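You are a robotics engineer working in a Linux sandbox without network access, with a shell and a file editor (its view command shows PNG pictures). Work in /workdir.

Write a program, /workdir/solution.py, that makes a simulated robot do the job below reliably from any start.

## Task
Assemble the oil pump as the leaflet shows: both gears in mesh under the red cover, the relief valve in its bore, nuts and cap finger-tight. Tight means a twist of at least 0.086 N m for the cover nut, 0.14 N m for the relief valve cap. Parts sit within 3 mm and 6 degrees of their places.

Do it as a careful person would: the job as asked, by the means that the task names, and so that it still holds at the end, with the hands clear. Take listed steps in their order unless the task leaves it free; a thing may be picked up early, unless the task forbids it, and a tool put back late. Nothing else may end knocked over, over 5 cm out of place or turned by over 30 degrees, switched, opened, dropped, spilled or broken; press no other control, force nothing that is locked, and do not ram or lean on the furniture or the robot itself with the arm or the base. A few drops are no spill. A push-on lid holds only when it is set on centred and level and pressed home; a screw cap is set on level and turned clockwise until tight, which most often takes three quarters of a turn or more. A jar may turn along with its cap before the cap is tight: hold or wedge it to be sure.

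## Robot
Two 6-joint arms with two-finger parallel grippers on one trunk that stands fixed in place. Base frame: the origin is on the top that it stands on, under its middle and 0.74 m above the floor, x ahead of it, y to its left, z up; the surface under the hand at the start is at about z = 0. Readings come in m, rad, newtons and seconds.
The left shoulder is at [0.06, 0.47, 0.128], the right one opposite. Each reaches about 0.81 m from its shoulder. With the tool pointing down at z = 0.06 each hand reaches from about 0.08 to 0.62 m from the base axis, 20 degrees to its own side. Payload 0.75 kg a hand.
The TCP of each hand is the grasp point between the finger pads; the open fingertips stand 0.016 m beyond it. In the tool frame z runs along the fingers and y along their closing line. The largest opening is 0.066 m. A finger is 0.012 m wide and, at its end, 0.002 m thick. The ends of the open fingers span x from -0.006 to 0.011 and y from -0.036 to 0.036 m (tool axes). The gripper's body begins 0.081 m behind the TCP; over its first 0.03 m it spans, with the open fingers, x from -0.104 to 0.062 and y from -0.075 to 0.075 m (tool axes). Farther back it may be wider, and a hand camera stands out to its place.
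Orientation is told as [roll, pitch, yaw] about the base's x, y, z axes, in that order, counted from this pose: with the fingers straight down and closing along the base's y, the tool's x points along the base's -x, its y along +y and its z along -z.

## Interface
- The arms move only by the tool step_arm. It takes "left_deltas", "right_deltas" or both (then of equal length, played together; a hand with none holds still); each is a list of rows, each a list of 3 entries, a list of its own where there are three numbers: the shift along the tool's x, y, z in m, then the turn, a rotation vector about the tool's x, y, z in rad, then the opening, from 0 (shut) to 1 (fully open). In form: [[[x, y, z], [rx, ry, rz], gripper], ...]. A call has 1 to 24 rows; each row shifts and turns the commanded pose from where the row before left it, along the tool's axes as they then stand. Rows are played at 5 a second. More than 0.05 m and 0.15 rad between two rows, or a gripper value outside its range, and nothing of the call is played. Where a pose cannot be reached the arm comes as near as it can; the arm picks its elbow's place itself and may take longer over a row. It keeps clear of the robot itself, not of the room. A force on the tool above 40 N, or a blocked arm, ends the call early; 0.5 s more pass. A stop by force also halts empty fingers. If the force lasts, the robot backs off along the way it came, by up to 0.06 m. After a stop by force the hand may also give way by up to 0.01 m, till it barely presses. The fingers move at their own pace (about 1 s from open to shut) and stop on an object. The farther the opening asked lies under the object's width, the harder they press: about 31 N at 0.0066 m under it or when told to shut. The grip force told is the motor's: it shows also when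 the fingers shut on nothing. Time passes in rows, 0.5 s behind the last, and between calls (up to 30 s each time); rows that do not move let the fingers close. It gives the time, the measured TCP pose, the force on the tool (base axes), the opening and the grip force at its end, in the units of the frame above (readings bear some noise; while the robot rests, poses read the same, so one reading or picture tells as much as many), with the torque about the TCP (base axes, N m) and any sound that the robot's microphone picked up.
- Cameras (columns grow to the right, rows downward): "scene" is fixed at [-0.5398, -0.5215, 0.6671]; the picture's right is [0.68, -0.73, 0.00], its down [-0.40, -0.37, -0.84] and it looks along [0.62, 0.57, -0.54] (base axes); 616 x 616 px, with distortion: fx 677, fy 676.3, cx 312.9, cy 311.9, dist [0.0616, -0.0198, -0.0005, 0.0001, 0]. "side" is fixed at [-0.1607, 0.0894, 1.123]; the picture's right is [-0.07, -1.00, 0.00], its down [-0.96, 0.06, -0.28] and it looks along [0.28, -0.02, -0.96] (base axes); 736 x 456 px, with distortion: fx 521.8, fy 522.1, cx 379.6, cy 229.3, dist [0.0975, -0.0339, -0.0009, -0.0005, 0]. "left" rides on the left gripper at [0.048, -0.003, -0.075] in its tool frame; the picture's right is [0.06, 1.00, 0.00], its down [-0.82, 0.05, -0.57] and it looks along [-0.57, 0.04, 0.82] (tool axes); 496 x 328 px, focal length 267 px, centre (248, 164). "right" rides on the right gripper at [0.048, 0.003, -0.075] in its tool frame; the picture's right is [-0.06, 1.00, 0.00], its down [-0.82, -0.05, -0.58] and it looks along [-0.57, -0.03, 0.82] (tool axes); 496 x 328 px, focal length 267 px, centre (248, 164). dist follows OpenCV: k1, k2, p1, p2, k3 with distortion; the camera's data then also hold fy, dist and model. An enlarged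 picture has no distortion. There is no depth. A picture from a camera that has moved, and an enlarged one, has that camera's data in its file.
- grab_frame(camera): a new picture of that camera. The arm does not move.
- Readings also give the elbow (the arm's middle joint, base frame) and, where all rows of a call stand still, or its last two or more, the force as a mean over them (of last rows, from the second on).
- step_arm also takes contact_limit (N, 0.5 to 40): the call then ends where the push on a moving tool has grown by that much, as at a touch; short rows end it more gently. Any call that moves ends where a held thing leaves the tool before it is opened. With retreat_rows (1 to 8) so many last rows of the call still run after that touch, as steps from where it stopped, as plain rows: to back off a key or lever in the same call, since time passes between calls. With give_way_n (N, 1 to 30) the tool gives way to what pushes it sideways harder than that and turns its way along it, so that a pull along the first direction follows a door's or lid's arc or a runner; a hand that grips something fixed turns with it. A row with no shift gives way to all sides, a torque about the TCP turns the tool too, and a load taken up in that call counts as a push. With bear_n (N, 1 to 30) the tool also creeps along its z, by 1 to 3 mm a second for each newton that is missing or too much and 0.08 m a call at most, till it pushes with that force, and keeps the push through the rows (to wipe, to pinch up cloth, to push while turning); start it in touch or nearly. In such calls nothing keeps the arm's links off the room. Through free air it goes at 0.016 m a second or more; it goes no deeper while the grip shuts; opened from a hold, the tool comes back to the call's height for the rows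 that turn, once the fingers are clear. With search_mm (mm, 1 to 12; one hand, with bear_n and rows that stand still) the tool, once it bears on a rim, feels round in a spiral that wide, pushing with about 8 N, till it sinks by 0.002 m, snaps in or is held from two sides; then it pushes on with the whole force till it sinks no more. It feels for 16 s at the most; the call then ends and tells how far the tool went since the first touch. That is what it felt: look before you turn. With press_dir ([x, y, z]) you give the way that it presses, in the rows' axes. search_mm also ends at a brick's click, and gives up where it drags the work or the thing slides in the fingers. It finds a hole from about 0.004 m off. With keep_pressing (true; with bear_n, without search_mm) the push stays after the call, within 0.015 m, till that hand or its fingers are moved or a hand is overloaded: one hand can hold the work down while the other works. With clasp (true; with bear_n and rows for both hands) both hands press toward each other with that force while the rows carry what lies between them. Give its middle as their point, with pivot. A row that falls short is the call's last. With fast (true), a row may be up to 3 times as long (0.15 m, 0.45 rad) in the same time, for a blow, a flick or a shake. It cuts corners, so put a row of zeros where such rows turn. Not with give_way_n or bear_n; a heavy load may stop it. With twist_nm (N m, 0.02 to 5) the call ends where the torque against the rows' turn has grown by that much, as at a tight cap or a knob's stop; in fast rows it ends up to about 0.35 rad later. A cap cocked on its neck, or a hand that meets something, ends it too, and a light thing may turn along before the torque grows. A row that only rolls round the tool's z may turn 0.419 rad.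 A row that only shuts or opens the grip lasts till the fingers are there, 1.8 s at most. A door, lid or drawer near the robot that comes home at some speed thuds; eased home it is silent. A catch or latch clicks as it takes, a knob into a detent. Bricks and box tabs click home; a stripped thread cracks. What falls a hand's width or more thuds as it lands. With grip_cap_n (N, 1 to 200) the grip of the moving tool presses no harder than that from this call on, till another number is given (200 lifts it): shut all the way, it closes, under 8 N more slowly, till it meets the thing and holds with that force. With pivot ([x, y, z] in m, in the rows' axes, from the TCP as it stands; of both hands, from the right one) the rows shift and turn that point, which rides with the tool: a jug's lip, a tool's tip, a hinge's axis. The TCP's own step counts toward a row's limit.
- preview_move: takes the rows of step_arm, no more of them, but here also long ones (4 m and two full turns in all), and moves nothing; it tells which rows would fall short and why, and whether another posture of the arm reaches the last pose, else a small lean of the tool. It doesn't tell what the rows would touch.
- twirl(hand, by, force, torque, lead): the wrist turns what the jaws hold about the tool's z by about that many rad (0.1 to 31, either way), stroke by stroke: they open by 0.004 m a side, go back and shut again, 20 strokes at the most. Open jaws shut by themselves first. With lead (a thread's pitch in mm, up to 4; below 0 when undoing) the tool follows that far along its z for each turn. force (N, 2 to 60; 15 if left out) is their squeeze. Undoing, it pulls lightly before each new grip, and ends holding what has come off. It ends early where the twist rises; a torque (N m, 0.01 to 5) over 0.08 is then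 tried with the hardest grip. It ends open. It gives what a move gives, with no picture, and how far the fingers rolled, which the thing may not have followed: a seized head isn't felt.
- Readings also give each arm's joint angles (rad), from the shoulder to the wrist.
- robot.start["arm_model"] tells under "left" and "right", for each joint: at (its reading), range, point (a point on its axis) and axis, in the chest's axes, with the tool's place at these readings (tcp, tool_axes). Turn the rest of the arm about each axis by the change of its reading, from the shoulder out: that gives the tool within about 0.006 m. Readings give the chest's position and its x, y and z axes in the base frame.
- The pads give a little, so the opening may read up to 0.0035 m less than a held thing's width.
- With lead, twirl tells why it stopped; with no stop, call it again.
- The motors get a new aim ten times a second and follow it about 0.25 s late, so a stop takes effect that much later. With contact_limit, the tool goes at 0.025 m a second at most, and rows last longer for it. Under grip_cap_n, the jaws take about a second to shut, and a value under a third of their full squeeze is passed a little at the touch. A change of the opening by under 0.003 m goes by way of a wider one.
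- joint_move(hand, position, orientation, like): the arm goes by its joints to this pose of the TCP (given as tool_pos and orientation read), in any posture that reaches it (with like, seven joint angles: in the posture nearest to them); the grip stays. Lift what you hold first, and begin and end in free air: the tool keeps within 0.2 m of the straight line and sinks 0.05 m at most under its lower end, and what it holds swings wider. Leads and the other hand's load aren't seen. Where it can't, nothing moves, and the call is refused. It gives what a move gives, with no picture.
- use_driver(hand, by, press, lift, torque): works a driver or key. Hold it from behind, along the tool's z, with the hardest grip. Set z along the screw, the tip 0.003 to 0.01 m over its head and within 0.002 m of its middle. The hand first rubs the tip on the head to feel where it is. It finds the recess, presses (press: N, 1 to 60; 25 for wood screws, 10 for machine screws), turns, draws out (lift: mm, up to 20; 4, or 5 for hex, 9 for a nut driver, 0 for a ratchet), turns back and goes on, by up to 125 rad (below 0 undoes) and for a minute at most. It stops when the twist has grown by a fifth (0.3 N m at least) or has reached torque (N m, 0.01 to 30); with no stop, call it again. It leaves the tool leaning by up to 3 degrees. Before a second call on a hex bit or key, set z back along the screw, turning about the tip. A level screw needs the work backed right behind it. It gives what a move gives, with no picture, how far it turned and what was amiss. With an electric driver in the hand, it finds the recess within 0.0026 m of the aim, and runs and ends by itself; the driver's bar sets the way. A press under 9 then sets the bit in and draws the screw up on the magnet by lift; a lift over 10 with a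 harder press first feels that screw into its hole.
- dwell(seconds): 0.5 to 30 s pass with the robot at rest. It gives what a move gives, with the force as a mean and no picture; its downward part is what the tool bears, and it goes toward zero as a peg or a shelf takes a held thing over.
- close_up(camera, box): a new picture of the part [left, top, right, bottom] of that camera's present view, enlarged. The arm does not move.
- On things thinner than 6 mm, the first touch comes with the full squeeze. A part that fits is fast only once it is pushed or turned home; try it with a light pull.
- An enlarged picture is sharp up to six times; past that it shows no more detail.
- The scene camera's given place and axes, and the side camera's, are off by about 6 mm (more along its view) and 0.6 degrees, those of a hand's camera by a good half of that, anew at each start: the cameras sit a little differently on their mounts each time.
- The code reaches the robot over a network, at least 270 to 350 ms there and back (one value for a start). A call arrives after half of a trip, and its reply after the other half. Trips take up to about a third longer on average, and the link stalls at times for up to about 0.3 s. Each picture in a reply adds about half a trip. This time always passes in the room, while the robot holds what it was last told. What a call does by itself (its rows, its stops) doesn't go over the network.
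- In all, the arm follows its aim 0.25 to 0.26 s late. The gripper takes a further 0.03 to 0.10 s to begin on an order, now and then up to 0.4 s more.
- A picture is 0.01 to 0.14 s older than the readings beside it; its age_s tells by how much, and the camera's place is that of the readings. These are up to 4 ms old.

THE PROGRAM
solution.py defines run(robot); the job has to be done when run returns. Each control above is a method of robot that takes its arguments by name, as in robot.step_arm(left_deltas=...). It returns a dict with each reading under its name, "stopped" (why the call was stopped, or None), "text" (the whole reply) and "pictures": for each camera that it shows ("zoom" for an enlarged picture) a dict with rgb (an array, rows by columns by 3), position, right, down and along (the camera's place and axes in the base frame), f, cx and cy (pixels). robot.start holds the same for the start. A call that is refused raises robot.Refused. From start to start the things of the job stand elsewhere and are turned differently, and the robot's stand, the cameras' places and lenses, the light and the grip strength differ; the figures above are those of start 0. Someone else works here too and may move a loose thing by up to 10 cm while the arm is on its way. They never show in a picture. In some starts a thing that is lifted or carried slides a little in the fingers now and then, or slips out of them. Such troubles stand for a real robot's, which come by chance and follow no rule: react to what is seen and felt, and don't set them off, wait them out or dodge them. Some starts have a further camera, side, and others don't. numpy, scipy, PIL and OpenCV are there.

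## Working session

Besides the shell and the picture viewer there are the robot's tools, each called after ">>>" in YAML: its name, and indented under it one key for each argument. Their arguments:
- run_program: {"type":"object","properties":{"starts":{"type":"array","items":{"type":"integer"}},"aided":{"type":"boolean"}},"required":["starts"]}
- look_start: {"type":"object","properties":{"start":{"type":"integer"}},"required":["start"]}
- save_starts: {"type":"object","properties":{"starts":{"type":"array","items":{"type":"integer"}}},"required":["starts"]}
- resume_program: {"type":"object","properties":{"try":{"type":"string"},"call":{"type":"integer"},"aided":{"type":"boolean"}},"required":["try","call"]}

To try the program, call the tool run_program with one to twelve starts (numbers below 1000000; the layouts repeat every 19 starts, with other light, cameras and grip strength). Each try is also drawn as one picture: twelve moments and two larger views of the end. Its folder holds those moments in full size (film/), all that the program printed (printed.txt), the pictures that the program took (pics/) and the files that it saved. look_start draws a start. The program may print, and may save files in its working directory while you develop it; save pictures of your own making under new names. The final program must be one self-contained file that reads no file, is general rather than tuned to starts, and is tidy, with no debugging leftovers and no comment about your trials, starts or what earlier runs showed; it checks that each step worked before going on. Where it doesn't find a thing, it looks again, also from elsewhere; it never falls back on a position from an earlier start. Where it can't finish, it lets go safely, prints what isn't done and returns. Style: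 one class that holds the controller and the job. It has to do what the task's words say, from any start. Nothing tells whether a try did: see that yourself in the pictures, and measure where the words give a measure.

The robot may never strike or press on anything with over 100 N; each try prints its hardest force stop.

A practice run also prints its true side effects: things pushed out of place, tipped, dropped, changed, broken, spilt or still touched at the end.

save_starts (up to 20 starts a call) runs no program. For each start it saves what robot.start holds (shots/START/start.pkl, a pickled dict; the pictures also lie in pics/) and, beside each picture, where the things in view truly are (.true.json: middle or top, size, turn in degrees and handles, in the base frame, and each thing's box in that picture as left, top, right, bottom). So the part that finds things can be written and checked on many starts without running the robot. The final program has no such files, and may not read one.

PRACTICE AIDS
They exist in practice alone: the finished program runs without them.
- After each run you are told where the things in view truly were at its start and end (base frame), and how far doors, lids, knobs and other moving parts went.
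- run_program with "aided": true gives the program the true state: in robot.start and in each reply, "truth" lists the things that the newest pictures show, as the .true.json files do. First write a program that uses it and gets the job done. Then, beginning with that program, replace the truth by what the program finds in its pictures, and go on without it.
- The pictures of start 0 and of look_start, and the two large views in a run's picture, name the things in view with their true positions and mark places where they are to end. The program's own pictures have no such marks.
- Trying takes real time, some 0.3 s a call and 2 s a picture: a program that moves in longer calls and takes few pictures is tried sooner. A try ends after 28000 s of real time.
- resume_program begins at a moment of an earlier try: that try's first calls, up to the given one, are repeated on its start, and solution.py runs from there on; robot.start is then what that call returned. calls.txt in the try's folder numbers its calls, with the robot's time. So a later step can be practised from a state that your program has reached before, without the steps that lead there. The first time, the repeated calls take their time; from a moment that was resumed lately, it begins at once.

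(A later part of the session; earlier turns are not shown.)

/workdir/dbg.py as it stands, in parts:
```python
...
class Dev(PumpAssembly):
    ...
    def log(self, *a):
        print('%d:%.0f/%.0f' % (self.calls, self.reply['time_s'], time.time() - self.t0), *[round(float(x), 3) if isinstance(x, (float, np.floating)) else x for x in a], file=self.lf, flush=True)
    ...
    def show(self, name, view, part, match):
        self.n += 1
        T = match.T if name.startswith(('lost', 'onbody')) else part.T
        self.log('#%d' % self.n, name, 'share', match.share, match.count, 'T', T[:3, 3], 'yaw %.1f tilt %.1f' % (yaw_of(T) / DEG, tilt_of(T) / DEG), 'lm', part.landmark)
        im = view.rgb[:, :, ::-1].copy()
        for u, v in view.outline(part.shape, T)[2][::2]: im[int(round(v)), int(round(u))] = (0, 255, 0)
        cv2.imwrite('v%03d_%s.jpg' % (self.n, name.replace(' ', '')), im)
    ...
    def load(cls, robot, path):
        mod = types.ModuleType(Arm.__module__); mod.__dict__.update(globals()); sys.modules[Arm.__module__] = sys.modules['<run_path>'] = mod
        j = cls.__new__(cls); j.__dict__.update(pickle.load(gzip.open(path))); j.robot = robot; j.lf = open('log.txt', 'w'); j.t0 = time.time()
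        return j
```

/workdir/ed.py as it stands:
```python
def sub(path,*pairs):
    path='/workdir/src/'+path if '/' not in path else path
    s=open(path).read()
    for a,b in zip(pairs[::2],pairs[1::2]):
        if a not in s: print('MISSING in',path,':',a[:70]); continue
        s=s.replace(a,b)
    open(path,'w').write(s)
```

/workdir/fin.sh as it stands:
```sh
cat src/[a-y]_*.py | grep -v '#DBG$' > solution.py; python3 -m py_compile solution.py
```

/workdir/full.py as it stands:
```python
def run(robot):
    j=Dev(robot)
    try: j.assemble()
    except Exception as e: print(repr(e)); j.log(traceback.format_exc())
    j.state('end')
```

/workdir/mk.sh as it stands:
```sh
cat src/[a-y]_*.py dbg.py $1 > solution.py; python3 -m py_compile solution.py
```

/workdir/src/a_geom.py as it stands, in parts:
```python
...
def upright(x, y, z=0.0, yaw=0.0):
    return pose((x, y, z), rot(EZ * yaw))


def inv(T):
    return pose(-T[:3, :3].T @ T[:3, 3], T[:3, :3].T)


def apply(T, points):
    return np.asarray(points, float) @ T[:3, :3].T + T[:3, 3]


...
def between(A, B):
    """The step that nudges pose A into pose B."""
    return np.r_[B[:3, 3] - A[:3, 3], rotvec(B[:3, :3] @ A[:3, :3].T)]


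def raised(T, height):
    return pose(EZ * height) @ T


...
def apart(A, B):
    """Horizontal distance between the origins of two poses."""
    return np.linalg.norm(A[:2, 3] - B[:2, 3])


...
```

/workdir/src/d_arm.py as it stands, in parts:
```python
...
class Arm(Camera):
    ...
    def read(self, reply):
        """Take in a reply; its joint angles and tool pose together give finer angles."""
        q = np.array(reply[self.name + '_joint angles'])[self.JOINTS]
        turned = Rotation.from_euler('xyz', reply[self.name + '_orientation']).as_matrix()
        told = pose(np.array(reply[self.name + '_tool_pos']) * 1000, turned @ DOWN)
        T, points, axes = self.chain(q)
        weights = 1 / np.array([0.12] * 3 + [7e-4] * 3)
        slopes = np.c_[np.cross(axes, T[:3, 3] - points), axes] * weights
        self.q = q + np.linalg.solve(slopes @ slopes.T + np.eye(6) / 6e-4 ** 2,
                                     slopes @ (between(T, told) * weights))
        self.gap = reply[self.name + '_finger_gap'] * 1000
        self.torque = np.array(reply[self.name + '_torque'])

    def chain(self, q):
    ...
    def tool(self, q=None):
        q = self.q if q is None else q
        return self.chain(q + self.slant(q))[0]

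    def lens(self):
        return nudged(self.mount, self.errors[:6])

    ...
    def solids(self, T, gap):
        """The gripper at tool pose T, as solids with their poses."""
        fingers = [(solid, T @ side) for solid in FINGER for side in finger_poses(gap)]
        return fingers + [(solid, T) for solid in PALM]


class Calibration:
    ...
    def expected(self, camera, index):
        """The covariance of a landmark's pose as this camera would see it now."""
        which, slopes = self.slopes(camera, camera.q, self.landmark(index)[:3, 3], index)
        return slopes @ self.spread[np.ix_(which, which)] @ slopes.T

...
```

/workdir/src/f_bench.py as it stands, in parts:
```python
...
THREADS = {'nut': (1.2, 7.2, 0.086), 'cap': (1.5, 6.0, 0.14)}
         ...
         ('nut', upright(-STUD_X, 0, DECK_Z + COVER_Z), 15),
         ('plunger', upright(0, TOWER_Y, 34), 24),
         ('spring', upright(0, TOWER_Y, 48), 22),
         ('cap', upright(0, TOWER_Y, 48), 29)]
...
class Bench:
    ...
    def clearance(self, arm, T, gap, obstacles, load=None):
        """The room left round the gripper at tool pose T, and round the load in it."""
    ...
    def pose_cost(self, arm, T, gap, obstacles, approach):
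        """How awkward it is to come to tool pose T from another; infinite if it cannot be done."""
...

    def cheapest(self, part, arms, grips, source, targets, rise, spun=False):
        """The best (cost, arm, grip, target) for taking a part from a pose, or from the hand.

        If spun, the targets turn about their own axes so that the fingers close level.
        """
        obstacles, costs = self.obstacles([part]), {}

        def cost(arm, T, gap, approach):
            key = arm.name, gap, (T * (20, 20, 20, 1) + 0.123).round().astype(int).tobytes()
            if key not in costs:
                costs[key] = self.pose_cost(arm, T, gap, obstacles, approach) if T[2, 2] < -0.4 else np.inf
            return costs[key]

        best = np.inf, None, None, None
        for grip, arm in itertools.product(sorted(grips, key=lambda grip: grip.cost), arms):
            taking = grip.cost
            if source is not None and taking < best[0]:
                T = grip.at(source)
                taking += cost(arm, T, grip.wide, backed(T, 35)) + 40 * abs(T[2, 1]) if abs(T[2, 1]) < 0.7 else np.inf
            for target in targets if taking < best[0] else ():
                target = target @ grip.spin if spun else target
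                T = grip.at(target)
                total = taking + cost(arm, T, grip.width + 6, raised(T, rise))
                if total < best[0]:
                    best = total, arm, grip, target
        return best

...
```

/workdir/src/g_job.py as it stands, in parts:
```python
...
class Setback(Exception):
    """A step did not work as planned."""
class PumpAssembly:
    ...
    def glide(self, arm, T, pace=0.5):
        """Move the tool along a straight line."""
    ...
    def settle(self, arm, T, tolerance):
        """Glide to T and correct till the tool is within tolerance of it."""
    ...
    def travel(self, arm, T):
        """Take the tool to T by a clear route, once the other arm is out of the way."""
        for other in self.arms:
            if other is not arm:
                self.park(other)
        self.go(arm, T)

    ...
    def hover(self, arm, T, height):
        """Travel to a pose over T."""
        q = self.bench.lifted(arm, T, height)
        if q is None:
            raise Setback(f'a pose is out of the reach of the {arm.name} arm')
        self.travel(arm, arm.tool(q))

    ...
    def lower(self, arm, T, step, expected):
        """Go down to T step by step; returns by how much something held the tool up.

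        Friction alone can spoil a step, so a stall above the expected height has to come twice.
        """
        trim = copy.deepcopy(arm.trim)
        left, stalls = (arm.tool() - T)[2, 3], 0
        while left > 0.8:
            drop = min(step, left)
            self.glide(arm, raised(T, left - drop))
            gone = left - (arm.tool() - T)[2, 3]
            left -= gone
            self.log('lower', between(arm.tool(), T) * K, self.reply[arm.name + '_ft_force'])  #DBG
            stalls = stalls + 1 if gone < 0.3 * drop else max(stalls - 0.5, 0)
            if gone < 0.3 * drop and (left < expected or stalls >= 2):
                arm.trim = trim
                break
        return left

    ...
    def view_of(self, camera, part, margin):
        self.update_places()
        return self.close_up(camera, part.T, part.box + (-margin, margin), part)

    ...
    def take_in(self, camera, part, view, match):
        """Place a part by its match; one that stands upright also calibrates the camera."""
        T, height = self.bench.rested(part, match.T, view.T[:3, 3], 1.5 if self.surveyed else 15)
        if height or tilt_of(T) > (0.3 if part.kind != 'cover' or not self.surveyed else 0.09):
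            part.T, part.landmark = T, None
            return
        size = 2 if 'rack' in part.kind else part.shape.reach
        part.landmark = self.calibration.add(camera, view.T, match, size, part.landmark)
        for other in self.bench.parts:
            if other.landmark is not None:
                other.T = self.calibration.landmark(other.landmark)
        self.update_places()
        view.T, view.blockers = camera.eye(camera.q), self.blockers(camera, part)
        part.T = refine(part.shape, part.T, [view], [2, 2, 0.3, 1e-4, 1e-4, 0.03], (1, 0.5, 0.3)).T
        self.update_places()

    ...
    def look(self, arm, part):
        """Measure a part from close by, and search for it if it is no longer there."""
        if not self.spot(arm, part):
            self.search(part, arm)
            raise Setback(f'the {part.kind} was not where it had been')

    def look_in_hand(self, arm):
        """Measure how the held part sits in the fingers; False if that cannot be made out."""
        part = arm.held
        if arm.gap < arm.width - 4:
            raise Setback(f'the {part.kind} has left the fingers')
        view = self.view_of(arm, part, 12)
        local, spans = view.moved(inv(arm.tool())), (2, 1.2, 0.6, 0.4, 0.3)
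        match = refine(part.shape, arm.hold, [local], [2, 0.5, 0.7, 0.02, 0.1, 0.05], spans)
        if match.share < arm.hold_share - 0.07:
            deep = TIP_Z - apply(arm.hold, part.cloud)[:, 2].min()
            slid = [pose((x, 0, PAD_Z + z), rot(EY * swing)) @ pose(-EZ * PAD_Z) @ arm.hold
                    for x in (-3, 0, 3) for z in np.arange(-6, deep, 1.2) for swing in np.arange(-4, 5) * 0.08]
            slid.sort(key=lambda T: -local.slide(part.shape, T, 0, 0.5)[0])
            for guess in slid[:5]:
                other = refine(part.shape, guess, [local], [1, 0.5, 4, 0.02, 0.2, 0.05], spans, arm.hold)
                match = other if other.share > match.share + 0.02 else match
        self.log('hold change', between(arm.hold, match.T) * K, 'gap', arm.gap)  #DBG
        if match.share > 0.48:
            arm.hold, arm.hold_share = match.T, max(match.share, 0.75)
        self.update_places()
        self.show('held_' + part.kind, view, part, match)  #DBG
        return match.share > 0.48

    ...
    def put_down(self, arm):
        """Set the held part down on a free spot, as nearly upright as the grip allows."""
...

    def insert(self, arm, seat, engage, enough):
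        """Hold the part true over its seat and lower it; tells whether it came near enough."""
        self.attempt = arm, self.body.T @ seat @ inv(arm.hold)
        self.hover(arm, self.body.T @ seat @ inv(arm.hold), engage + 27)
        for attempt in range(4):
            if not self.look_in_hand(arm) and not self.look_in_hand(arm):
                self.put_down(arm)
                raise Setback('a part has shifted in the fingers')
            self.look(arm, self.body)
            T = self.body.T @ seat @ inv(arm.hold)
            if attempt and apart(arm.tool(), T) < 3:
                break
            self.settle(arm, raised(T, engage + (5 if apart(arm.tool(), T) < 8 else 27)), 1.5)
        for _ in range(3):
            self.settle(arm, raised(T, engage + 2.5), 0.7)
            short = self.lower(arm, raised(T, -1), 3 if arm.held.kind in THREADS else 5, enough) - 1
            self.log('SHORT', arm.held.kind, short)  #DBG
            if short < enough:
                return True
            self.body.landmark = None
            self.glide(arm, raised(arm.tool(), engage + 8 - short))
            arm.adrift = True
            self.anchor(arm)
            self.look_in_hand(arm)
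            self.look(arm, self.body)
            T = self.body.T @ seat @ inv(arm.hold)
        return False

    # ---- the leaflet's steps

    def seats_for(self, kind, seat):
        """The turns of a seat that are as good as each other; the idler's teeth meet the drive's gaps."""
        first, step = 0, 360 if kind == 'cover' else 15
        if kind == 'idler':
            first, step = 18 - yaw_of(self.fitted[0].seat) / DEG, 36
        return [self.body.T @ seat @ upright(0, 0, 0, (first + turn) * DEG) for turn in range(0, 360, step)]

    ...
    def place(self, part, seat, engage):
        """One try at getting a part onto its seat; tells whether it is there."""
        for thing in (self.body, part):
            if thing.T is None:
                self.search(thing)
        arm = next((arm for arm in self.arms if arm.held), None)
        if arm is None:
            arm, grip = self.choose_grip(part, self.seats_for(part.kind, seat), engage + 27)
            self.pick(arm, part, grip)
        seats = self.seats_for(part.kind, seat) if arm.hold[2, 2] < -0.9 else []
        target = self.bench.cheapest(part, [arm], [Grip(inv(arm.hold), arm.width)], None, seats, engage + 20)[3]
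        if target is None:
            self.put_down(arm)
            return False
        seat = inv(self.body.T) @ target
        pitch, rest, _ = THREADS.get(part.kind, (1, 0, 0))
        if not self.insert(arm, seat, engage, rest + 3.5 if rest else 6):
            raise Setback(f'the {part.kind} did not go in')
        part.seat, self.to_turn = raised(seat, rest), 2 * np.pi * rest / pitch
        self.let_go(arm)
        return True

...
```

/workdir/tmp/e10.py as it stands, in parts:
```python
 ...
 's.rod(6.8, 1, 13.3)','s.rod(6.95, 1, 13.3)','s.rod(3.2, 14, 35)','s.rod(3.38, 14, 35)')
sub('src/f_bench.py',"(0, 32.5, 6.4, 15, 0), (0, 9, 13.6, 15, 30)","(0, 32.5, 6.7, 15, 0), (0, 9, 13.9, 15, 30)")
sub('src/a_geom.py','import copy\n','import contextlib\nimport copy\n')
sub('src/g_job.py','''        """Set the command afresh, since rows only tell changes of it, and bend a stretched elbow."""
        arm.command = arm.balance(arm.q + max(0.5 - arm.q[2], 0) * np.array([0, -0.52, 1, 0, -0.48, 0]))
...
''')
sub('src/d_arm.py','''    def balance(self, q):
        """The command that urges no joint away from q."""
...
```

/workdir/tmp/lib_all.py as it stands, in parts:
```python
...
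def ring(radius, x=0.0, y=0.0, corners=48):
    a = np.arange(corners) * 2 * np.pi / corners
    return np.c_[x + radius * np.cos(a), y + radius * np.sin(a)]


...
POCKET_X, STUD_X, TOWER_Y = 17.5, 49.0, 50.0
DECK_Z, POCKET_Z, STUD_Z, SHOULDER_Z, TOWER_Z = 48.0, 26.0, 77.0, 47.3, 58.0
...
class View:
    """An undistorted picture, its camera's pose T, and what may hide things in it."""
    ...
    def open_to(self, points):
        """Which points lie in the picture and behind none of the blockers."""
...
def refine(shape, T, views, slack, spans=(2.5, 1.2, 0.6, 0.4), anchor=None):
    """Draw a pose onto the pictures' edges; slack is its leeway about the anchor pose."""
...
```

```bash
cd /workdir && rm -rf tmp/src_bak4 && cp -r src tmp/src_bak4 && python3 - <<'EOF'
from ed import sub
s=open('src/g_job.py').read()
a=s.index('    def insert(self'); b=s.index("    # ---- the leaflet's steps")
s=s[:a]+'''    def insert(self, arm, seat, engage, enough):
        """Hold the part true over its seat and lower it till it is near enough to that."""
        part = arm.held
        self.attempt = arm, self.body.T @ seat @ inv(arm.hold)
        self.hover(arm, self.body.T @ seat @ inv(arm.hold), engage + 27)
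        for tries in range(4):
            if not self.look_in_hand(arm) and not self.look_in_hand(arm):
                self.put_down(arm)
                raise Setback(f'the {part.kind} has shifted in the fingers')
            self.look_past(arm)
            T = self.body.T @ seat @ inv(arm.hold)
            if tries and apart(arm.tool(), T) < 3 and (arm.tool() - T)[2, 3] < engage + 12:
                break
            self.settle(arm, raised(T, engage + (5 if apart(arm.tool(), T) < 8 else 27)), 1.5)
        self.settle(arm, raised(T, engage + 2.5), 0.7)
        short = self.lower(arm, raised(T, -1), 3 if part.kind in THREADS else 5, enough) - 1
        self.log('SHORT', arm.held.kind, short)  #DBG
        if short > enough:
            self.body.landmark = None
            self.glide(arm, raised(arm.tool(), engage + 8 - short))
            arm.adrift = True
            self.look_in_hand(arm)
            raise Setback(f'the {part.kind} did not go in')

'''+s[b:]
open('src/g_job.py','w').write(s)
sub('g_job.py','''        if not self.insert(arm, seat, engage, rest + 3.5 if rest else 6):
            raise Setback(f'the {part.kind} did not go in')
''','''        self.insert(arm, seat, engage, rest + 3.5 if rest else 6)
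''',
'''    def look_in_hand(self, arm):''','''    def glimpse(self, arm):
        """Trim the body's pose by the little of it that shows; False unless that settles it."""
        body = self.body
        if body.landmark is None or self.calibration.expected(arm, body.landmark)[:3, :3].trace() > 2:
            return False
        view = self.view_of(arm, body, 8)
        match = refine(body.shape, body.T, [view], [1, 1, 0.3, 1e-4, 1e-4, 0.003], (2, 1.2, 0.6, 0.4))
        self.log('glimpse', between(body.T, match.T) * K)  #DBG
        self.show('lost_glimpse', view, body, match)  #DBG
        if match.count > 80 and match.share > 0.55:
            body.T = match.T
        return match.count <= 80 or match.share > 0.55

    def look_past(self, arm):
        """Measure the body beyond the held part, from one side if need be, as the cover hides it."""
        if arm.held.kind == 'cover':
            if self.glimpse(arm):
                return
            self.log('PEEK')  #DBG
            self.travel(arm, self.bench.vantage(arm))
        self.look(arm, self.body)

    def look_in_hand(self, arm):''',
'''        part.T = refine(part.shape, part.T, [view], [2, 2, 0.3, 1e-4, 1e-4, 0.03], (1, 0.5, 0.3)).T
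''','''        slack = [2, 2, 0.3, 1e-4, 1e-4, 0.4 / part.shape.reach]
        part.T = refine(part.shape, part.T, [view], slack, (1, 0.5, 0.3)).T
''',
'''            stalls = stalls + 1 if gone < 0.3 * drop else max(stalls - 0.5, 0)
            if gone < 0.3 * drop and (left < expected or stalls >= 2):
''','''            stalled = gone < (0.7 if arm.force[2] > 10 else 0.3) * drop
            stalls = stalls + 1 if stalled else max(stalls - 0.5, 0)
            if stalled and (left < expected or stalls >= 2):
''')
sub('d_arm.py','''        self.torque = np.array(reply[self.name + '_torque'])
''','''        self.force = np.array(reply[self.name + '_ft_force'])
        self.torque = np.array(reply[self.name + '_torque'])
''')
sub('f_bench.py',"upright(0, TOWER_Y, 34), 24)","upright(0, TOWER_Y, 34), 26)","upright(0, TOWER_Y, 48), 22)","upright(0, TOWER_Y, 48), 23)",
'''    def cheapest(self''','''    def vantage(self, arm):
        """A tool pose nearby from which the hand's camera sees the most of the body past its load."""
        obstacles, cloud = self.obstacles([arm.held]), apply(self.body.T, self.body.cloud)

        def sight(T):
            room = self.clearance(arm, T, arm.gap, obstacles, arm.held)
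            if room < 8 or self.pose_cost(arm, T, arm.gap, obstacles, T) == np.inf:
                return 0
            blockers = arm.solids(T, arm.gap)[:4] + [(arm.held.shape, T @ arm.hold)]
            return View(arm.picture, T @ arm.lens(), blockers).open_to(cloud).mean()

        here = raised(arm.tool(), STUD_Z + 32 - arm.held.T[2, 3])
        return max([here] + [upright(*shift) @ here for shift in ring(60, corners=12)], key=sight)

    def cheapest(self''')
EOF
sh mk.sh full.py; cat src/a_geom.py; cat t12.py | head -40
```

```text
"""Assemble the oil pump: gears, cover, nuts, relief plunger, spring and cap.

Lengths are in millimetres and angles in radians; a pose is a 4x4 matrix. The
readings of the arms are too coarse for these fits, so every grasp and every
insertion is steered by matching edge models of the parts to camera pictures.
"""
import contextlib
import copy
import functools
import itertools

import cv2
import numpy as np
from scipy.spatial import ConvexHull, cKDTree
from scipy.spatial.transform import Rotation

DEG = np.pi / 180
EX, EY, EZ = np.eye(3)


# ------------------------------------------------------------------ geometry

def rot(vector):
    """Rotation matrix of a rotation vector."""
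    return cv2.Rodrigues(np.asarray(vector, float))[0]


def rotvec(matrix):
    return Rotation.from_matrix(matrix[:3, :3]).as_rotvec()


def pose(position=(0, 0, 0), rotation=None):
    T = np.eye(4)
    T[:3, 3] = position
    if rotation is not None:
        T[:3, :3] = rotation
    return T


def upright(x, y, z=0.0, yaw=0.0):
    return pose((x, y, z), rot(EZ * yaw))


def inv(T):
    return pose(-T[:3, :3].T @ T[:3, 3], T[:3, :3].T)


def apply(T, points):
    return np.asarray(points, float) @ T[:3, :3].T + T[:3, 3]


def unit(v):
    return v / np.maximum(np.linalg.norm(v, axis=-1, keepdims=True), 1e-9)


def nudged(T, step):
    """T shifted by step[:3] and turned about its own origin by step[3:]."""
    return pose(T[:3, 3] + step[:3], rot(step[3:]) @ T[:3, :3])


def between(A, B):
    """The step that nudges pose A into pose B."""
    return np.r_[B[:3, 3] - A[:3, 3], rotvec(B[:3, :3] @ A[:3, :3].T)]


def raised(T, height):
    return pose(EZ * height) @ T


def backed(T, distance):
    """A tool pose drawn back along the fingers."""
    return T @ pose(-EZ * distance)


def yaw_of(T):
    return np.arctan2(T[1, 0], T[0, 0])


def tilt_of(T):
    return np.arccos(np.clip(T[2, 2], -1, 1))


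def wrap(angle, period=2 * np.pi):
    return (angle + period / 2) % period - period / 2


def apart(A, B):
    """Horizontal distance between the origins of two poses."""
    return np.linalg.norm(A[:2, 3] - B[:2, 3])


class Solid:
    """A convex body, given by its corners."""

    def __init__(self, corners):
        self.planes = np.unique(ConvexHull(corners).equations.round(5), axis=0)

    def outside(self, points):
        """How far points lie outside each of its faces."""
        return points @ self.planes[:, :3].T + self.planes[:, 3]

    def hides(self, points, eye):
        start, end = self.outside(points), self.outside(eye)
        cut = start / (start - end + 1e-9)
        enter = np.where(start > end, cut, 0).max(1, initial=0)
        return enter < np.where(start < end, cut, 1).min(1, initial=1)


def corners_of(*boxes):
    return np.array([corner for box in boxes for corner in itertools.product(*box)], float)


from dev import *
exec(open('dbg.py').read()); os.chdir('tmp/w0')
class R: pass
def layout(s):
    r=R(); r.start=pickle.load(open(f'/workdir/shots/{s}/start.pkl','rb')); j=Dev(r); d={}
    for c in('side','scene'):
        for t in json.load(open(f'/workdir/shots/{s}/pics/000_{c}.true.json'))['things']:
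            if t['name'] in NAMES: d[(t['name'],tuple(t['centre']))]=t
    for t in d.values():
        p=next(p for p in j.bench.parts if p.T is None and p.kind==NAMES[t['name']]); p.T=true_pose(t)
        if t['tilt']: p.T=upright(*p.T[:2,3])@p.resting({46:44}.get(t['tilt'],t['tilt']),{8:2.6,10:-1.6,15:-1.5,17:1.5}[s])
    p=undist(r.start['pictures']['side']); j.bench.set_fixture('leaflet',apply(find_leaflet(View(p,camera_pose(p))).T,LEAFLET_POINTS),15); j.search=lambda *a:None
    j.arms[0 if s in (8,16) else 1].walled=False
    return j
if __name__=='__main__':
  for s in list(range(19))[int(sys.argv[1])::2]:
    j=layout(s); out=[]; t0=time.time()
    for kind,seat,engage in STEPS:
        part=next(p for p in j.bench.parts if p.kind==kind and p not in j.fitted); o=kind[:3]+':'
        try:
          for n in range(4):
            seats=j.seats_for(kind,seat); a,g=j.choose_grip(part,seats,engage+27); gs=[Grip(g.G,g.width)]
            c0=j.bench.pose_cost(a,part.T@g.G,g.wide,j.bench.obstacles([part]),backed(part.T@g.G,35))
            c,_,_,T=j.bench.cheapest(part,[a],gs,None,seats if g.G[2,2]<-.9 else [],engage+20)
            o+=a.name[0].upper()+('/%d'%round(180-tilt_of(g.G)/DEG) if g.G[2,2]>-.999 else '')
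            if T is not None: o+='(%d,%d)'%(c0,c); break
            a.held=part; a.hold=inv(g.at(part.T))@part.T; a.width=g.width
            T=j.bench.resting_place(a); a.held=None; tilt=tilt_of(T)/DEG
            part.T=T; o+='>%d,%d,%d>'%(*T[:2,3],tilt)
          part.T=T; part.seat=inv(j.body.T)@T; j.fitted.append(part)
          if kind in THREADS: _,a,T,st=j.bench.sweep(part,part.T[:3,3],j.bench.obstacles([part])); o+="NOTURN" if a is None else a.name[0]+'%d'%round(st/DEG)
        except Setback as e: o+=' FAIL '+str(e); part.seat=seat; part.T=j.body.T@seat; j.fitted.append(part)
        out.append(o)
    print(s,round(time.time()-t0),*out,flush=True)
```

```bash
cd /workdir && python3 - <<'EOF'
from ed import sub
s=open('src/g_job.py').read()
a=s.index('    def look_past(self'); b=s.index("    def look_in_hand")
s=s[:a]+s[b:]
open('src/g_job.py','w').write(s)
sub('g_job.py','''            self.look_past(arm)
''','''            if part.kind != 'cover':
                self.look(arm, self.body)
            elif not self.glimpse(arm) and not tries:
                self.log('PEEK')  #DBG
                self.travel(arm, self.bench.vantage(arm))
                self.look(arm, self.body)
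''','''        """Trim the body's pose by the little of it that shows; False unless that settles it."""''',
'''        """Trim the body's pose by the little that shows past the cover; False if that won't do."""''',
'''        if match.count > 80 and match.share > 0.55:
            body.T = match.T
        return match.count <= 80 or match.share > 0.55
''','''        if match.count < 80 or match.share < 0.55:
            return False
        body.T = match.T
        return True
''')
sub('f_bench.py','''        here = raised(arm.tool(), STUD_Z + 32 - arm.held.T[2, 3])
        return max([here] + [upright(*shift) @ here for shift in ring(60, corners=12)], key=sight)
''','''        shifts = [(0, 0), *ring(60, corners=12)]
        return max((upright(*shift) @ arm.tool() for shift in shifts), key=sight)
''')
EOF
sh mk.sh full.py; (python3 t12.py 0 > tmp/a0.txt &  python3 t12.py 1 > tmp/a1.txt; wait); cat tmp/a0.txt tmp/a1.txt | sort -n | cut -c1-200; sh fin.sh; awk 'length>100' solution.py | wc -l; sh mk.sh full.py
```

```text
0 3 dri:L(7,17) idl:L(7,9) cov:L(13,21) nut:R(10,13)l300 nut:R(11,10)r300 plu:R/15(17,13) spr:R(7,3) cap:R(7,3)r300
1 6 dri:L>80,99,0>R/15(16,5) idl:L>80,99,0>R/15(16,9) cov:R(13,23) nut:R(15,12)r300 nut:R/15(24,10)r300 plu:R/15(8,23) spr:R/15(7,11) cap:R/15(7,18)NOTURN
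2 3 dri:R(7,6) idl:L(7,6) cov:L(12,18) nut:R(13,19)l300 nut:R(10,10)r300 plu:R(8,9) spr:R(7,3) cap:R(13,2)r300
3 5 dri:R(15,6) idl:L>120,0,0>R(7,7) cov:L>80,100,0>R/15(22,20) nut:R/36>239,-179,0>R(10,12)r300 nut:R/15(28,10)r300 plu:R(8,8) spr:R(7,2) cap:R(13,2)r300
4 5 dri:R/15(18,5) idl:L>140,0,0>R(7,6) cov:L>80,140,0>R/15(25,20) nut:R(11,11)r300 nut:R(12,12)r300 plu:R(15,12) spr:R(7,5) cap:R(7,7)r300
5 3 dri:L(7,6) idl:L(7,7) cov:L(10,17) nut:R(10,12)l300 nut:R/15(42,20)l300 plu:R(7,13) spr:R(10,7) cap:R(7,7)l300
6 3 dri:R(14,5) idl:R(19,8) cov:L/15(19,26) nut:R/15(12,13)r300 nut:R(10,10)r300 plu:R(37,9) spr:R(7,3) cap:R(7,3)r300
7 3 dri:L(11,5) idl:L(7,8) cov:L/15(7,10) nut:R(10,17)l300 nut:L(14,10)l300 plu:R/15(8,25) spr:L(19,3) cap:L/15(14,5)l300
8 3 dri:R(20,7) idl:R(7,6) cov:R(10,21) nut:L(10,17)l120 nut:L(30,12)l300 plu:R(13,8) spr:L(7,12) cap:L(7,12)r300
9 5 dri:L>120,19,0>R(9,6) idl:R/15(17,5) cov:L/24>160,120,0>R/15(26,16) nut:R(10,11)r300 nut:R(10,11)r300 plu:R(7,11) spr:R/15(7,3) cap:R(7,5)r300
10 3 dri:L/60>220,180,0>L(7,5) idl:L(7,8) cov:L(12,15) nut:R(17,10)r300 nut:R/15(11,21)l300 plu:R(9,20) spr:R(7,14) cap:R/15(44,7)l300
11 3 dri:L/15(7,14) idl:R(12,6) cov:L/15(7,15) nut:R(10,10)r300 nut:R(11,12)r300 plu:R(18,8) spr:R(19,2) cap:R(7,2)r300
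12 3 dri:L(7,9) idl:L(7,9) cov:L/15(7,11) nut:R(10,16)l300 nut:R(11,11)r300 plu:L(7,8) spr:R(14,11) cap:R(8,11)l300
13 3 dri:R(11,5) idl:L/15(7,15) cov:L/15(13,28) nut:R(16,13)r300 nut:R(24,10)r300 plu:R/15(7,13) spr:R(7,3) cap:R(7,3)r300
14 3 dri:R(9,7) idl:R(20,5) cov:L>120,100,0>R(18,5) nut:R/15(11,9)r300 nut:R(11,12)r300 plu:R(9,10) spr:R/15(8,2) cap:R(7,4)r300
15 3 dri:L/60>199,19,0>L(7,6) idl:L(7,7) cov:L/15(13,17) nut:L(12,12)l300 nut:L(26,10)l300 plu:L(15,10) spr:R/15(7,15) cap:R/15(9,15)l300
16 3 dri:R(7,6) idl:R(22,6) cov:R(11,17) nut:L(10,17)r180 nut:L(10,21)r300 plu:R/15(15,12) spr:L/15(21,10) cap:L/15(7,10)r300
17 6 dri:L/60>207,38,44>L>160,39,0>R(13,6) idl:L>160,39,0>R(13,7) cov:L>220,60,0>R(23,16) nut:R/15(32,11)r300 nut:R/15(20,10)r300 plu:R(7,8) spr:R(19,2) cap:R(14,2)r300
18 3 dri:L(9,8) idl:L(21,6) cov:L/15(48,25) nut:R>119,0,0>L(11,10)l300 nut:R/15(11,25)l300 plu:L/15(16,12) spr:R/15(7,18) cap:R/15(37,26)l300
107
```

>>> run_program:
  starts: [67,68,69,70,71,72,73,74,75,76,77,78]
  aided: true

```text
start 67: the program ran to its end; ended at 1368 s after 655 calls; force stops 0; side effects: none; picture: runs/031_start67/film.png
truly, at the start (base frame, m): oil pump body middle [0.172, 0.052, 0.039], turned -84.0 degrees; drive gear middle [0.111, 0.313, 0.02], turned 88.0 degrees; idler gear middle [0.313, 0.318, 0.025], turned 16.0 degrees; pump cover middle [0.079, 0.215, 0.013], turned 165.0 degrees; relief plunger middle [0.028, -0.277, 0.018], turned -177.0 degrees; relief spring middle [0.207, -0.072, 0.014], turned -75.0 degrees; cover nut middle [0.052, -0.096, 0.006], turned 31.0 degrees; cover nut middle [0.157, -0.234, 0.006], turned -33.0 degrees; relief valve cap middle [0.109, -0.349, 0.017], turned 127.0 degrees;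 leaflet middle [0.382, -0.086, 0.133], turned -89.0 degrees; duct tape middle [0.5, -0.4, 0.024], turned -78.0 degrees
truly, at the end (base frame, m): oil pump body middle [0.171, 0.056, 0.039], turned -83.0 degrees; drive gear middle [0.157, 0.072, 0.047], turned 66.0 degrees; idler gear middle [0.161, 0.037, 0.037], turned 110.0 degrees; pump cover middle [0.159, 0.055, 0.061], turned -83.0 degrees; relief plunger middle [0.209, 0.061, 0.052], turned -90.0 degrees; relief spring middle [0.209, 0.06, 0.062], turned -90.0 degrees; cover nut middle [0.153, 0.103, 0.067], turned 23.0 degrees; cover nut middle [0.166, 0.006, 0.067], turned -8.0 degrees; relief valve cap middle [0.209, 0.061, 0.065], turned -79.0 degrees; duct tape middle [0.5, -0.4, 0.024], turned -78.0 degrees; leaflet middle [0.382, -0.086, 0.133], turned -89.0 degrees
The oil pump is assembled.

start 68: the program ran to its end; ended at 980 s after 566 calls; force stops 0; side effects: none; picture: runs/031_start68/film.png
truly, at the start (base frame, m): oil pump body middle [0.203, -0.097, 0.039], turned -161.0 degrees; drive gear middle [0.279, 0.298, 0.035], turned 143.0 degrees; idler gear middle [0.203, 0.023, 0.025], turned 164.0 degrees; pump cover middle [0.04, 0.247, 0.013], turned 92.0 degrees; relief plunger middle [0.107, 0.082, 0.018], turned -33.0 degrees; relief spring middle [0.174, -0.326, 0.014], turned 67.0 degrees; cover nut middle [0.172, -0.228, 0.006], turned 131.0 degrees; cover nut middle [0.096, -0.2, 0.006], turned 173.0 degrees; relief valve cap middle [0.016, -0.151, 0.017], turned 121.0 degrees; leaflet middle [0.444, -0.047, 0.133], turned -104.0 degrees; duct tape middle [0.5, -0.45, 0.024], turned -78.0 degrees
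truly, at the end (base frame, m): oil pump body middle [0.201, -0.1, 0.039], turned -161.0 degrees; drive gear middle [0.214, -0.084, 0.047], turned -41.0 degrees; idler gear middle [0.181, -0.095, 0.037], turned 134.0 degrees; pump cover middle [0.198, -0.09, 0.061], turned -161.0 degrees; relief plunger middle [0.214, -0.136, 0.052], turned -23.0 degrees; relief spring middle [0.213, -0.136, 0.062], turned 107.0 degrees; cover nut middle [0.244, -0.073, 0.067], turned -88.0 degrees; cover nut middle [0.151, -0.105, 0.067], turned 154.0 degrees; relief valve cap middle [0.213, -0.137, 0.065], turned 141.0 degrees; duct tape middle [0.5, -0.45, 0.024], turned -78.0 degrees; leaflet middle [0.444, -0.047, 0.133], turned -104.0 degrees
The oil pump is assembled.

start 69: the program ran to its end; ended at 1041 s after 576 calls; force stops 0; side effects: none; picture: runs/031_start69/film.png
truly, at the start (base frame, m): oil pump body middle [0.193, 0.005, 0.039], turned 12.0 degrees; drive gear middle [0.279, 0.379, 0.035], turned -128.0 degrees; idler gear middle [0.101, 0.198, 0.025], turned -76.0 degrees; pump cover middle [0.101, 0.289, 0.013], turned 7.0 degrees; relief plunger middle [0.258, 0.131, 0.018], turned -104.0 degrees; relief spring middle [0.041, -0.094, 0.014], turned 72.0 degrees; cover nut middle [-0.003, -0.216, 0.006], turned -84.0 degrees; cover nut middle [0.099, -0.126, 0.006], turned 53.0 degrees; relief valve cap middle [0.275, -0.154, 0.017], turned -123.0 degrees; leaflet middle [0.455, 0.107, 0.133], turned -91.0 degrees; duct tape middle [0.5, -0.35, 0.024], turned -78.0 degrees
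truly, at the end (base frame, m): oil pump body middle [0.191, 0.009, 0.039], turned 13.0 degrees; drive gear middle [0.177, -0.006, 0.047], turned -168.0 degrees; idler gear middle [0.211, 0.002, 0.037], turned -149.0 degrees; pump cover middle [0.194, -0.002, 0.061], turned 13.0 degrees; relief plunger middle [0.183, 0.046, 0.052], turned -110.0 degrees; relief spring middle [0.184, 0.047, 0.062], turned 75.0 degrees; cover nut middle [0.241, 0.009, 0.067], turned -16.0 degrees; cover nut middle [0.146, -0.013, 0.067], turned -45.0 degrees; relief valve cap middle [0.183, 0.047, 0.065], turned 47.0 degrees; duct tape middle [0.5, -0.35, 0.024], turned -78.0 degrees; leaflet middle [0.455, 0.107, 0.133], turned -91.0 degrees
The oil pump is assembled.

start 70: the program ran to its end; ended at 940 s after 543 calls; force stops 0; side effects: none; picture: runs/031_start70/film.png
truly, at the start (base frame, m): oil pump body middle [0.224, -0.1, 0.039], turned 79.0 degrees; drive gear middle [0.074, -0.065, 0.035], turned 68.0 degrees; idler gear middle [0.267, 0.253, 0.025], turned -91.0 degrees; pump cover middle [0.032, 0.268, 0.013], turned -39.0 degrees; relief plunger middle [0.105, -0.329, 0.018], turned 62.0 degrees; relief spring middle [0.214, -0.339, 0.014], turned -39.0 degrees; cover nut middle [0.265, -0.236, 0.006], turned 64.0 degrees; cover nut middle [0.004, -0.285, 0.006], turned 52.0 degrees; relief valve cap middle [0.111, -0.194, 0.017], turned -174.0 degrees; leaflet middle [0.431, -0.05, 0.133], turned -94.0 degrees; duct tape middle [0.5, -0.45, 0.024], turned -78.0 degrees
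truly, at the end (base frame, m): oil pump body middle [0.22, -0.102, 0.039], turned 80.0 degrees; drive gear middle [0.228, -0.122, 0.047], turned 170.0 degrees; idler gear middle [0.234, -0.087, 0.037], turned -136.0 degrees; pump cover middle [0.231, -0.105, 0.061], turned 80.0 degrees; relief plunger middle [0.182, -0.095, 0.052], turned 6.0 degrees; relief spring middle [0.182, -0.095, 0.062], turned -67.0 degrees; cover nut middle [0.222, -0.152, 0.067], turned -82.0 degrees; cover nut middle [0.24, -0.056, 0.067], turned -161.0 degrees; relief valve cap middle [0.182, -0.095, 0.065], turned 118.0 degrees; duct tape middle [0.5, -0.45, 0.024], turned -78.0 degrees; leaflet middle [0.431, -0.05, 0.133], turned -94.0 degrees
The oil pump is assembled.

start 71: the program ran to its end; ended at 1042 s after 592 calls; force stops 0; side effects: none; picture: runs/031_start71/film.png
truly, at the start (base frame, m): oil pump body middle [0.144, -0.109, 0.039], turned -71.0 degrees; drive gear middle [0.149, 0.015, 0.035], turned 153.0 degrees; idler gear middle [0.252, 0.035, 0.025], turned 119.0 degrees; pump cover middle [0.014, 0.268, 0.013], turned -47.0 degrees; relief plunger middle [0.249, -0.228, 0.018], turned 92.0 degrees; relief spring middle [0.046, -0.32, 0.014], turned 60.0 degrees; cover nut middle [0.17, -0.35, 0.006], turned -70.0 degrees; cover nut middle [0.02, -0.124, 0.006], turned -176.0 degrees; relief valve cap middle [0.153, -0.276, 0.017], turned 54.0 degrees; leaflet middle [0.403, -0.001, 0.133], turned -90.0 degrees; duct tape middle [0.5, -0.45, 0.024], turned -78.0 degrees
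truly, at the end (base frame, m): oil pump body middle [0.143, -0.113, 0.039], turned -73.0 degrees; drive gear middle [0.127, -0.1, 0.047], turned 32.0 degrees; idler gear middle [0.137, -0.133, 0.037], turned 129.0 degrees; pump cover middle [0.132, -0.117, 0.061], turned -72.0 degrees; relief plunger middle [0.179, -0.102, 0.052], turned -174.0 degrees; relief spring middle [0.18, -0.101, 0.062], turned 167.0 degrees; cover nut middle [0.146, -0.163, 0.067], turned -45.0 degrees; cover nut middle [0.117, -0.07, 0.067], turned 47.0 degrees; relief valve cap middle [0.179, -0.101, 0.065], turned 168.0 degrees; duct tape middle [0.5, -0.45, 0.024], turned -78.0 degrees
The oil pump is assembled.

start 72: the program ran to its end; ended at 1026 s after 577 calls; force stops 0; side effects: none; picture: runs/031_start72/film.png
truly, at the start (base frame, m): oil pump body middle [0.139, 0.136, 0.039], turned -126.0 degrees; drive gear middle [0.102, 0.312, 0.02], turned 98.0 degrees; idler gear middle [0.273, 0.376, 0.025], turned 24.0 degrees; pump cover middle [0.014, 0.3, 0.013], turned 97.0 degrees; relief plunger middle [0.172, -0.053, 0.018], turned 124.0 degrees; relief spring middle [-0.005, -0.179, 0.014], turned 25.0 degrees; cover nut middle [0.108, -0.008, 0.006], turned -121.0 degrees; cover nut middle [0.041, -0.093, 0.006], turned -117.0 degrees; relief valve cap middle [0.066, -0.267, 0.017], turned -18.0 degrees; duct tape middle [0.5, -0.35, 0.024], turned -78.0 degrees; leaflet middle [0.445, 0.03, 0.133], turned -87.0 degrees
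truly, at the end (base frame, m): oil pump body middle [0.138, 0.14, 0.039], turned -127.0 degrees; drive gear middle [0.14, 0.161, 0.047], turned 173.0 degrees; idler gear middle [0.119, 0.133, 0.037], turned 95.0 degrees; pump cover middle [0.129, 0.146, 0.061], turned -127.0 degrees; relief plunger middle [0.169, 0.117, 0.052], turned -3.0 degrees; cover nut middle [0.1, 0.108, 0.067], turned -95.0 degrees; cover nut middle [0.158, 0.186, 0.067], turned 177.0 degrees; relief valve cap middle [0.169, 0.117, 0.065], turned 93.0 degrees; duct tape middle [0.5, -0.35, 0.024], turned -78.0 degrees
The oil pump is assembled.

start 73: the program ran to its end; ended at 1294 s after 719 calls; force stops 0; side effects: none; picture: runs/031_start73/film.png
truly, at the start (base frame, m): oil pump body middle [0.147, -0.063, 0.039], turned 174.0 degrees; drive gear middle [0.028, -0.13, 0.035], turned -3.0 degrees; idler gear middle [0.22, -0.378, 0.025], turned 162.0 degrees; pump cover middle [0.217, -0.2, 0.013], turned 15.0 degrees; relief plunger middle [0.289, 0.049, 0.018], turned 157.0 degrees; relief spring middle [0.019, 0.075, 0.014], turned 88.0 degrees; cover nut middle [0.115, 0.102, 0.006], turned -16.0 degrees; cover nut middle [0.174, 0.275, 0.006], turned -115.0 degrees; relief valve cap middle [0.168, 0.148, 0.017], turned 9.0 degrees
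truly, at the end (base frame, m): oil pump body middle [0.146, -0.069, 0.039], turned 173.0 degrees; drive gear middle [0.165, -0.06, 0.047], turned -87.0 degrees; idler gear middle [0.13, -0.055, 0.037], turned 163.0 degrees; pump cover middle [0.148, -0.057, 0.061], turned 173.0 degrees; relief plunger middle [0.142, -0.107, 0.052], turned -42.0 degrees; relief spring middle [0.141, -0.108, 0.062], turned 81.0 degrees; cover nut middle [0.099, -0.051, 0.067], turned 25.0 degrees; cover nut middle [0.196, -0.064, 0.068], turned 104.0 degrees; relief valve cap middle [0.141, -0.107, 0.065], turned 122.0 degrees; door lever middle [0.511, -0.672, 0.281], turned to -0.0 degrees (shut 0.0, open 40.0)
truly, parts that move: door lever turns from 0 (shut) to 40 (open) degrees: -0 at the start, -0 to -0 on the way, -0 at the end
The oil pump is assembled.

start 74: the program ran to its end; ended at 4921 s after 1901 calls; force stops 0; side effects: none; picture: runs/031_start74/film.png
truly, at the start (base frame, m): oil pump body middle [0.121, -0.161, 0.039], turned 156.0 degrees; drive gear middle [0.098, 0.16, 0.018], turned -96.0 degrees; idler gear middle [0.157, 0.283, 0.025], turned 51.0 degrees; pump cover middle [0.048, 0.21, 0.013], turned -116.0 degrees; relief plunger middle [0.202, -0.018, 0.018], turned 38.0 degrees; relief spring middle [0.081, 0.051, 0.014], turned -156.0 degrees; cover nut middle [0.234, -0.239, 0.006], turned -1.0 degrees; cover nut middle [0.201, -0.408, 0.006], turned 93.0 degrees; relief valve cap middle [0.213, -0.305, 0.017], turned -87.0 degrees; duct tape middle [0.5, -0.45, 0.024], turned -78.0 degrees; leaflet middle [0.391, -0.085, 0.133], turned -100.0 degrees
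truly, at the end (base frame, m): oil pump body middle [0.121, -0.161, 0.039], turned 156.0 degrees; drive gear middle [0.11, -0.143, 0.047], turned -129.0 degrees; idler gear middle [0.157, 0.283, 0.025], turned 51.0 degrees; pump cover middle [0.048, 0.21, 0.013], turned -116.0 degrees; relief plunger middle [0.202, -0.018, 0.018], turned 38.0 degrees; relief spring middle [0.081, 0.051, 0.014], turned -156.0 degrees; cover nut middle [0.234, -0.239, 0.006], turned -1.0 degrees; cover nut middle [0.201, -0.408, 0.006], turned 93.0 degrees; relief valve cap middle [0.213, -0.305, 0.017], turned -87.0 degrees; duct tape middle [0.5, -0.45, 0.024], turned -78.0 degrees; leaflet middle [0.391, -0.085, 0.133], turned -100.0 degrees
Not done: drive, idler, cover, nut, nut, plunger, spring, cap; the drive cannot be found.

start 75: the program ran to its end; ended at 1146 s after 607 calls; force stops 0; side effects: none; picture: runs/031_start75/film.png
truly, at the start (base frame, m): oil pump body middle [0.236, 0.107, 0.039], turned 83.0 degrees; drive gear middle [0.107, -0.017, 0.035], turned 92.0 degrees; idler gear middle [0.221, 0.411, 0.025], turned -96.0 degrees; pump cover middle [0.049, 0.327, 0.013], turned 33.0 degrees; relief plunger middle [0.135, -0.1, 0.018], turned 71.0 degrees; relief spring middle [-0.001, -0.163, 0.014], turned 48.0 degrees; cover nut middle [0.241, -0.292, 0.006], turned 48.0 degrees; cover nut middle [0.089, -0.251, 0.006], turned 167.0 degrees; relief valve cap middle [0.116, -0.341, 0.017], turned 83.0 degrees; leaflet middle [0.416, 0.158, 0.133], turned -90.0 degrees; duct tape middle [0.5, -0.35, 0.024], turned -78.0 degrees
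truly, at the end (base frame, m): oil pump body middle [0.232, 0.113, 0.039], turned 85.0 degrees; drive gear middle [0.242, 0.094, 0.047], turned -157.0 degrees; idler gear middle [0.245, 0.129, 0.037], turned -159.0 degrees; pump cover middle [0.243, 0.111, 0.061], turned 85.0 degrees; relief plunger middle [0.193, 0.116, 0.052], turned 20.0 degrees; relief spring middle [0.194, 0.116, 0.062], turned -102.0 degrees; cover nut middle [0.248, 0.161, 0.067], turned 14.0 degrees; cover nut middle [0.239, 0.063, 0.067], turned -111.0 degrees; relief valve cap middle [0.194, 0.116, 0.065], turned -105.0 degrees; duct tape middle [0.5, -0.35, 0.024], turned -78.0 degrees; leaflet middle [0.416, 0.158, 0.133], turned -90.0 degrees
The oil pump is assembled.

start 76: the program ran to its end; ended at 970 s after 535 calls; force stops 0; side effects: none; picture: runs/031_start76/film.png
truly, at the start (base frame, m): oil pump body middle [0.149, -0.045, 0.039], turned 102.0 degrees; drive gear middle [0.022, 0.153, 0.035], turned -53.0 degrees; idler gear middle [0.085, 0.231, 0.025], turned 46.0 degrees; pump cover middle [0.136, 0.121, 0.013], turned -46.0 degrees; relief plunger middle [0.048, -0.053, 0.018], turned 72.0 degrees; relief spring middle [0.148, -0.169, 0.014], turned 110.0 degrees; cover nut middle [0.16, -0.221, 0.006], turned 169.0 degrees; cover nut middle [0.317, -0.23, 0.006], turned -13.0 degrees; relief valve cap middle [0.047, -0.245, 0.017], turned 1.0 degrees; duct tape middle [0.5, -0.45, 0.024], turned -78.0 degrees; leaflet middle [0.423, 0.072, 0.133], turned -98.0 degrees
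truly, at the end (base frame, m): oil pump body middle [0.147, -0.047, 0.039], turned 103.0 degrees; drive gear middle [0.162, -0.062, 0.047], turned 88.0 degrees; idler gear middle [0.154, -0.028, 0.037], turned 63.0 degrees; pump cover middle [0.158, -0.045, 0.061], turned 103.0 degrees; relief plunger middle [0.11, -0.056, 0.052], turned 127.0 degrees; relief spring middle [0.11, -0.055, 0.062], turned 68.0 degrees; cover nut middle [0.169, -0.092, 0.068], turned -101.0 degrees; cover nut middle [0.147, 0.003, 0.067], turned 149.0 degrees; relief valve cap middle [0.109, -0.056, 0.065], turned -95.0 degrees; duct tape middle [0.5, -0.45, 0.024], turned -78.0 degrees; leaflet middle [0.423, 0.072, 0.133], turned -98.0 degrees
The oil pump is assembled.

start 77: the program ran to its end; ended at 353 s after 148 calls; force stops 0; side effects: none; picture: runs/031_start77/film.png
truly, at the start (base frame, m): oil pump body middle [0.045, -0.3, 0.039], turned -169.0 degrees; drive gear middle [0.123, 0.179, 0.035], turned 133.0 degrees; idler gear middle [0.328, 0.267, 0.025], turned 109.0 degrees; pump cover middle [0.147, 0.014, 0.013], turned -90.0 degrees; relief plunger middle [0.233, -0.04, 0.018], turned 51.0 degrees; relief spring middle [0.171, -0.253, 0.014], turned 118.0 degrees; cover nut middle [0.231, -0.192, 0.006], turned 90.0 degrees; cover nut middle [0.27, -0.044, 0.006], turned -165.0 degrees; relief valve cap middle [0.111, -0.117, 0.017], turned -32.0 degrees; duct tape middle [0.5, -0.35, 0.024], turned -78.0 degrees
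truly, at the end (base frame, m): oil pump body middle [0.044, -0.268, 0.039], turned -169.0 degrees; drive gear middle [0.059, -0.253, 0.047], turned -19.0 degrees; idler gear middle [0.402, 0.238, 0.02], turned 77.0 degrees; pump cover middle [0.147, 0.014, 0.013], turned -90.0 degrees; relief plunger middle [0.233, -0.04, 0.018], turned 51.0 degrees; relief spring middle [0.171, -0.253, 0.014], turned 118.0 degrees; cover nut middle [0.231, -0.192, 0.006], turned 90.0 degrees; cover nut middle [0.27, -0.044, 0.006], turned -165.0 degrees; relief valve cap middle [0.111, -0.117, 0.017], turned -32.0 degrees; duct tape middle [0.5, -0.35, 0.024], turned -78.0 degrees
Not done: idler, cover, nut, nut, plunger, spring, cap; the left arm has no clear way.

start 78: the program ran to its end; ended at 494 s after 218 calls; force stops 0; side effects: none; picture: runs/031_start78/film.png
truly, at the start (base frame, m): oil pump body middle [0.203, -0.011, 0.039], turned 114.0 degrees; drive gear middle [0.118, -0.195, 0.035], turned -60.0 degrees; idler gear middle [0.182, 0.279, 0.025], turned -37.0 degrees; pump cover middle [0.092, 0.167, 0.013], turned -32.0 degrees; relief plunger middle [0.318, -0.403, 0.018], turned -127.0 degrees; relief spring middle [0.215, -0.137, 0.014], turned 153.0 degrees; cover nut middle [0.05, -0.102, 0.006], turned 62.0 degrees; cover nut middle [0.067, -0.255, 0.006], turned -72.0 degrees; relief valve cap middle [0.274, -0.123, 0.017], turned -3.0 degrees; leaflet middle [0.44, -0.085, 0.133], turned -92.0 degrees; duct tape middle [0.5, -0.45, 0.024], turned -78.0 degrees
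truly, at the end (base frame, m): oil pump body middle [0.203, -0.01, 0.039], turned 114.0 degrees; drive gear middle [0.221, -0.021, 0.047], turned -68.0 degrees; idler gear middle [0.124, 0.291, 0.021], turned 176.0 degrees; pump cover middle [0.092, 0.167, 0.013], turned -32.0 degrees; relief plunger middle [0.318, -0.403, 0.018], turned -127.0 degrees; relief spring middle [0.215, -0.137, 0.014], turned 153.0 degrees; cover nut middle [0.05, -0.102, 0.006], turned 62.0 degrees; cover nut middle [0.067, -0.255, 0.006], turned -72.0 degrees; relief valve cap middle [0.274, -0.123, 0.017], turned -3.0 degrees; duct tape middle [0.5, -0.45, 0.024], turned -78.0 degrees; leaflet middle [0.44, -0.085, 0.133], turned -92.0 degrees
Not done: idler, cover, nut, nut, plunger, spring, cap; the left arm fell short.
```

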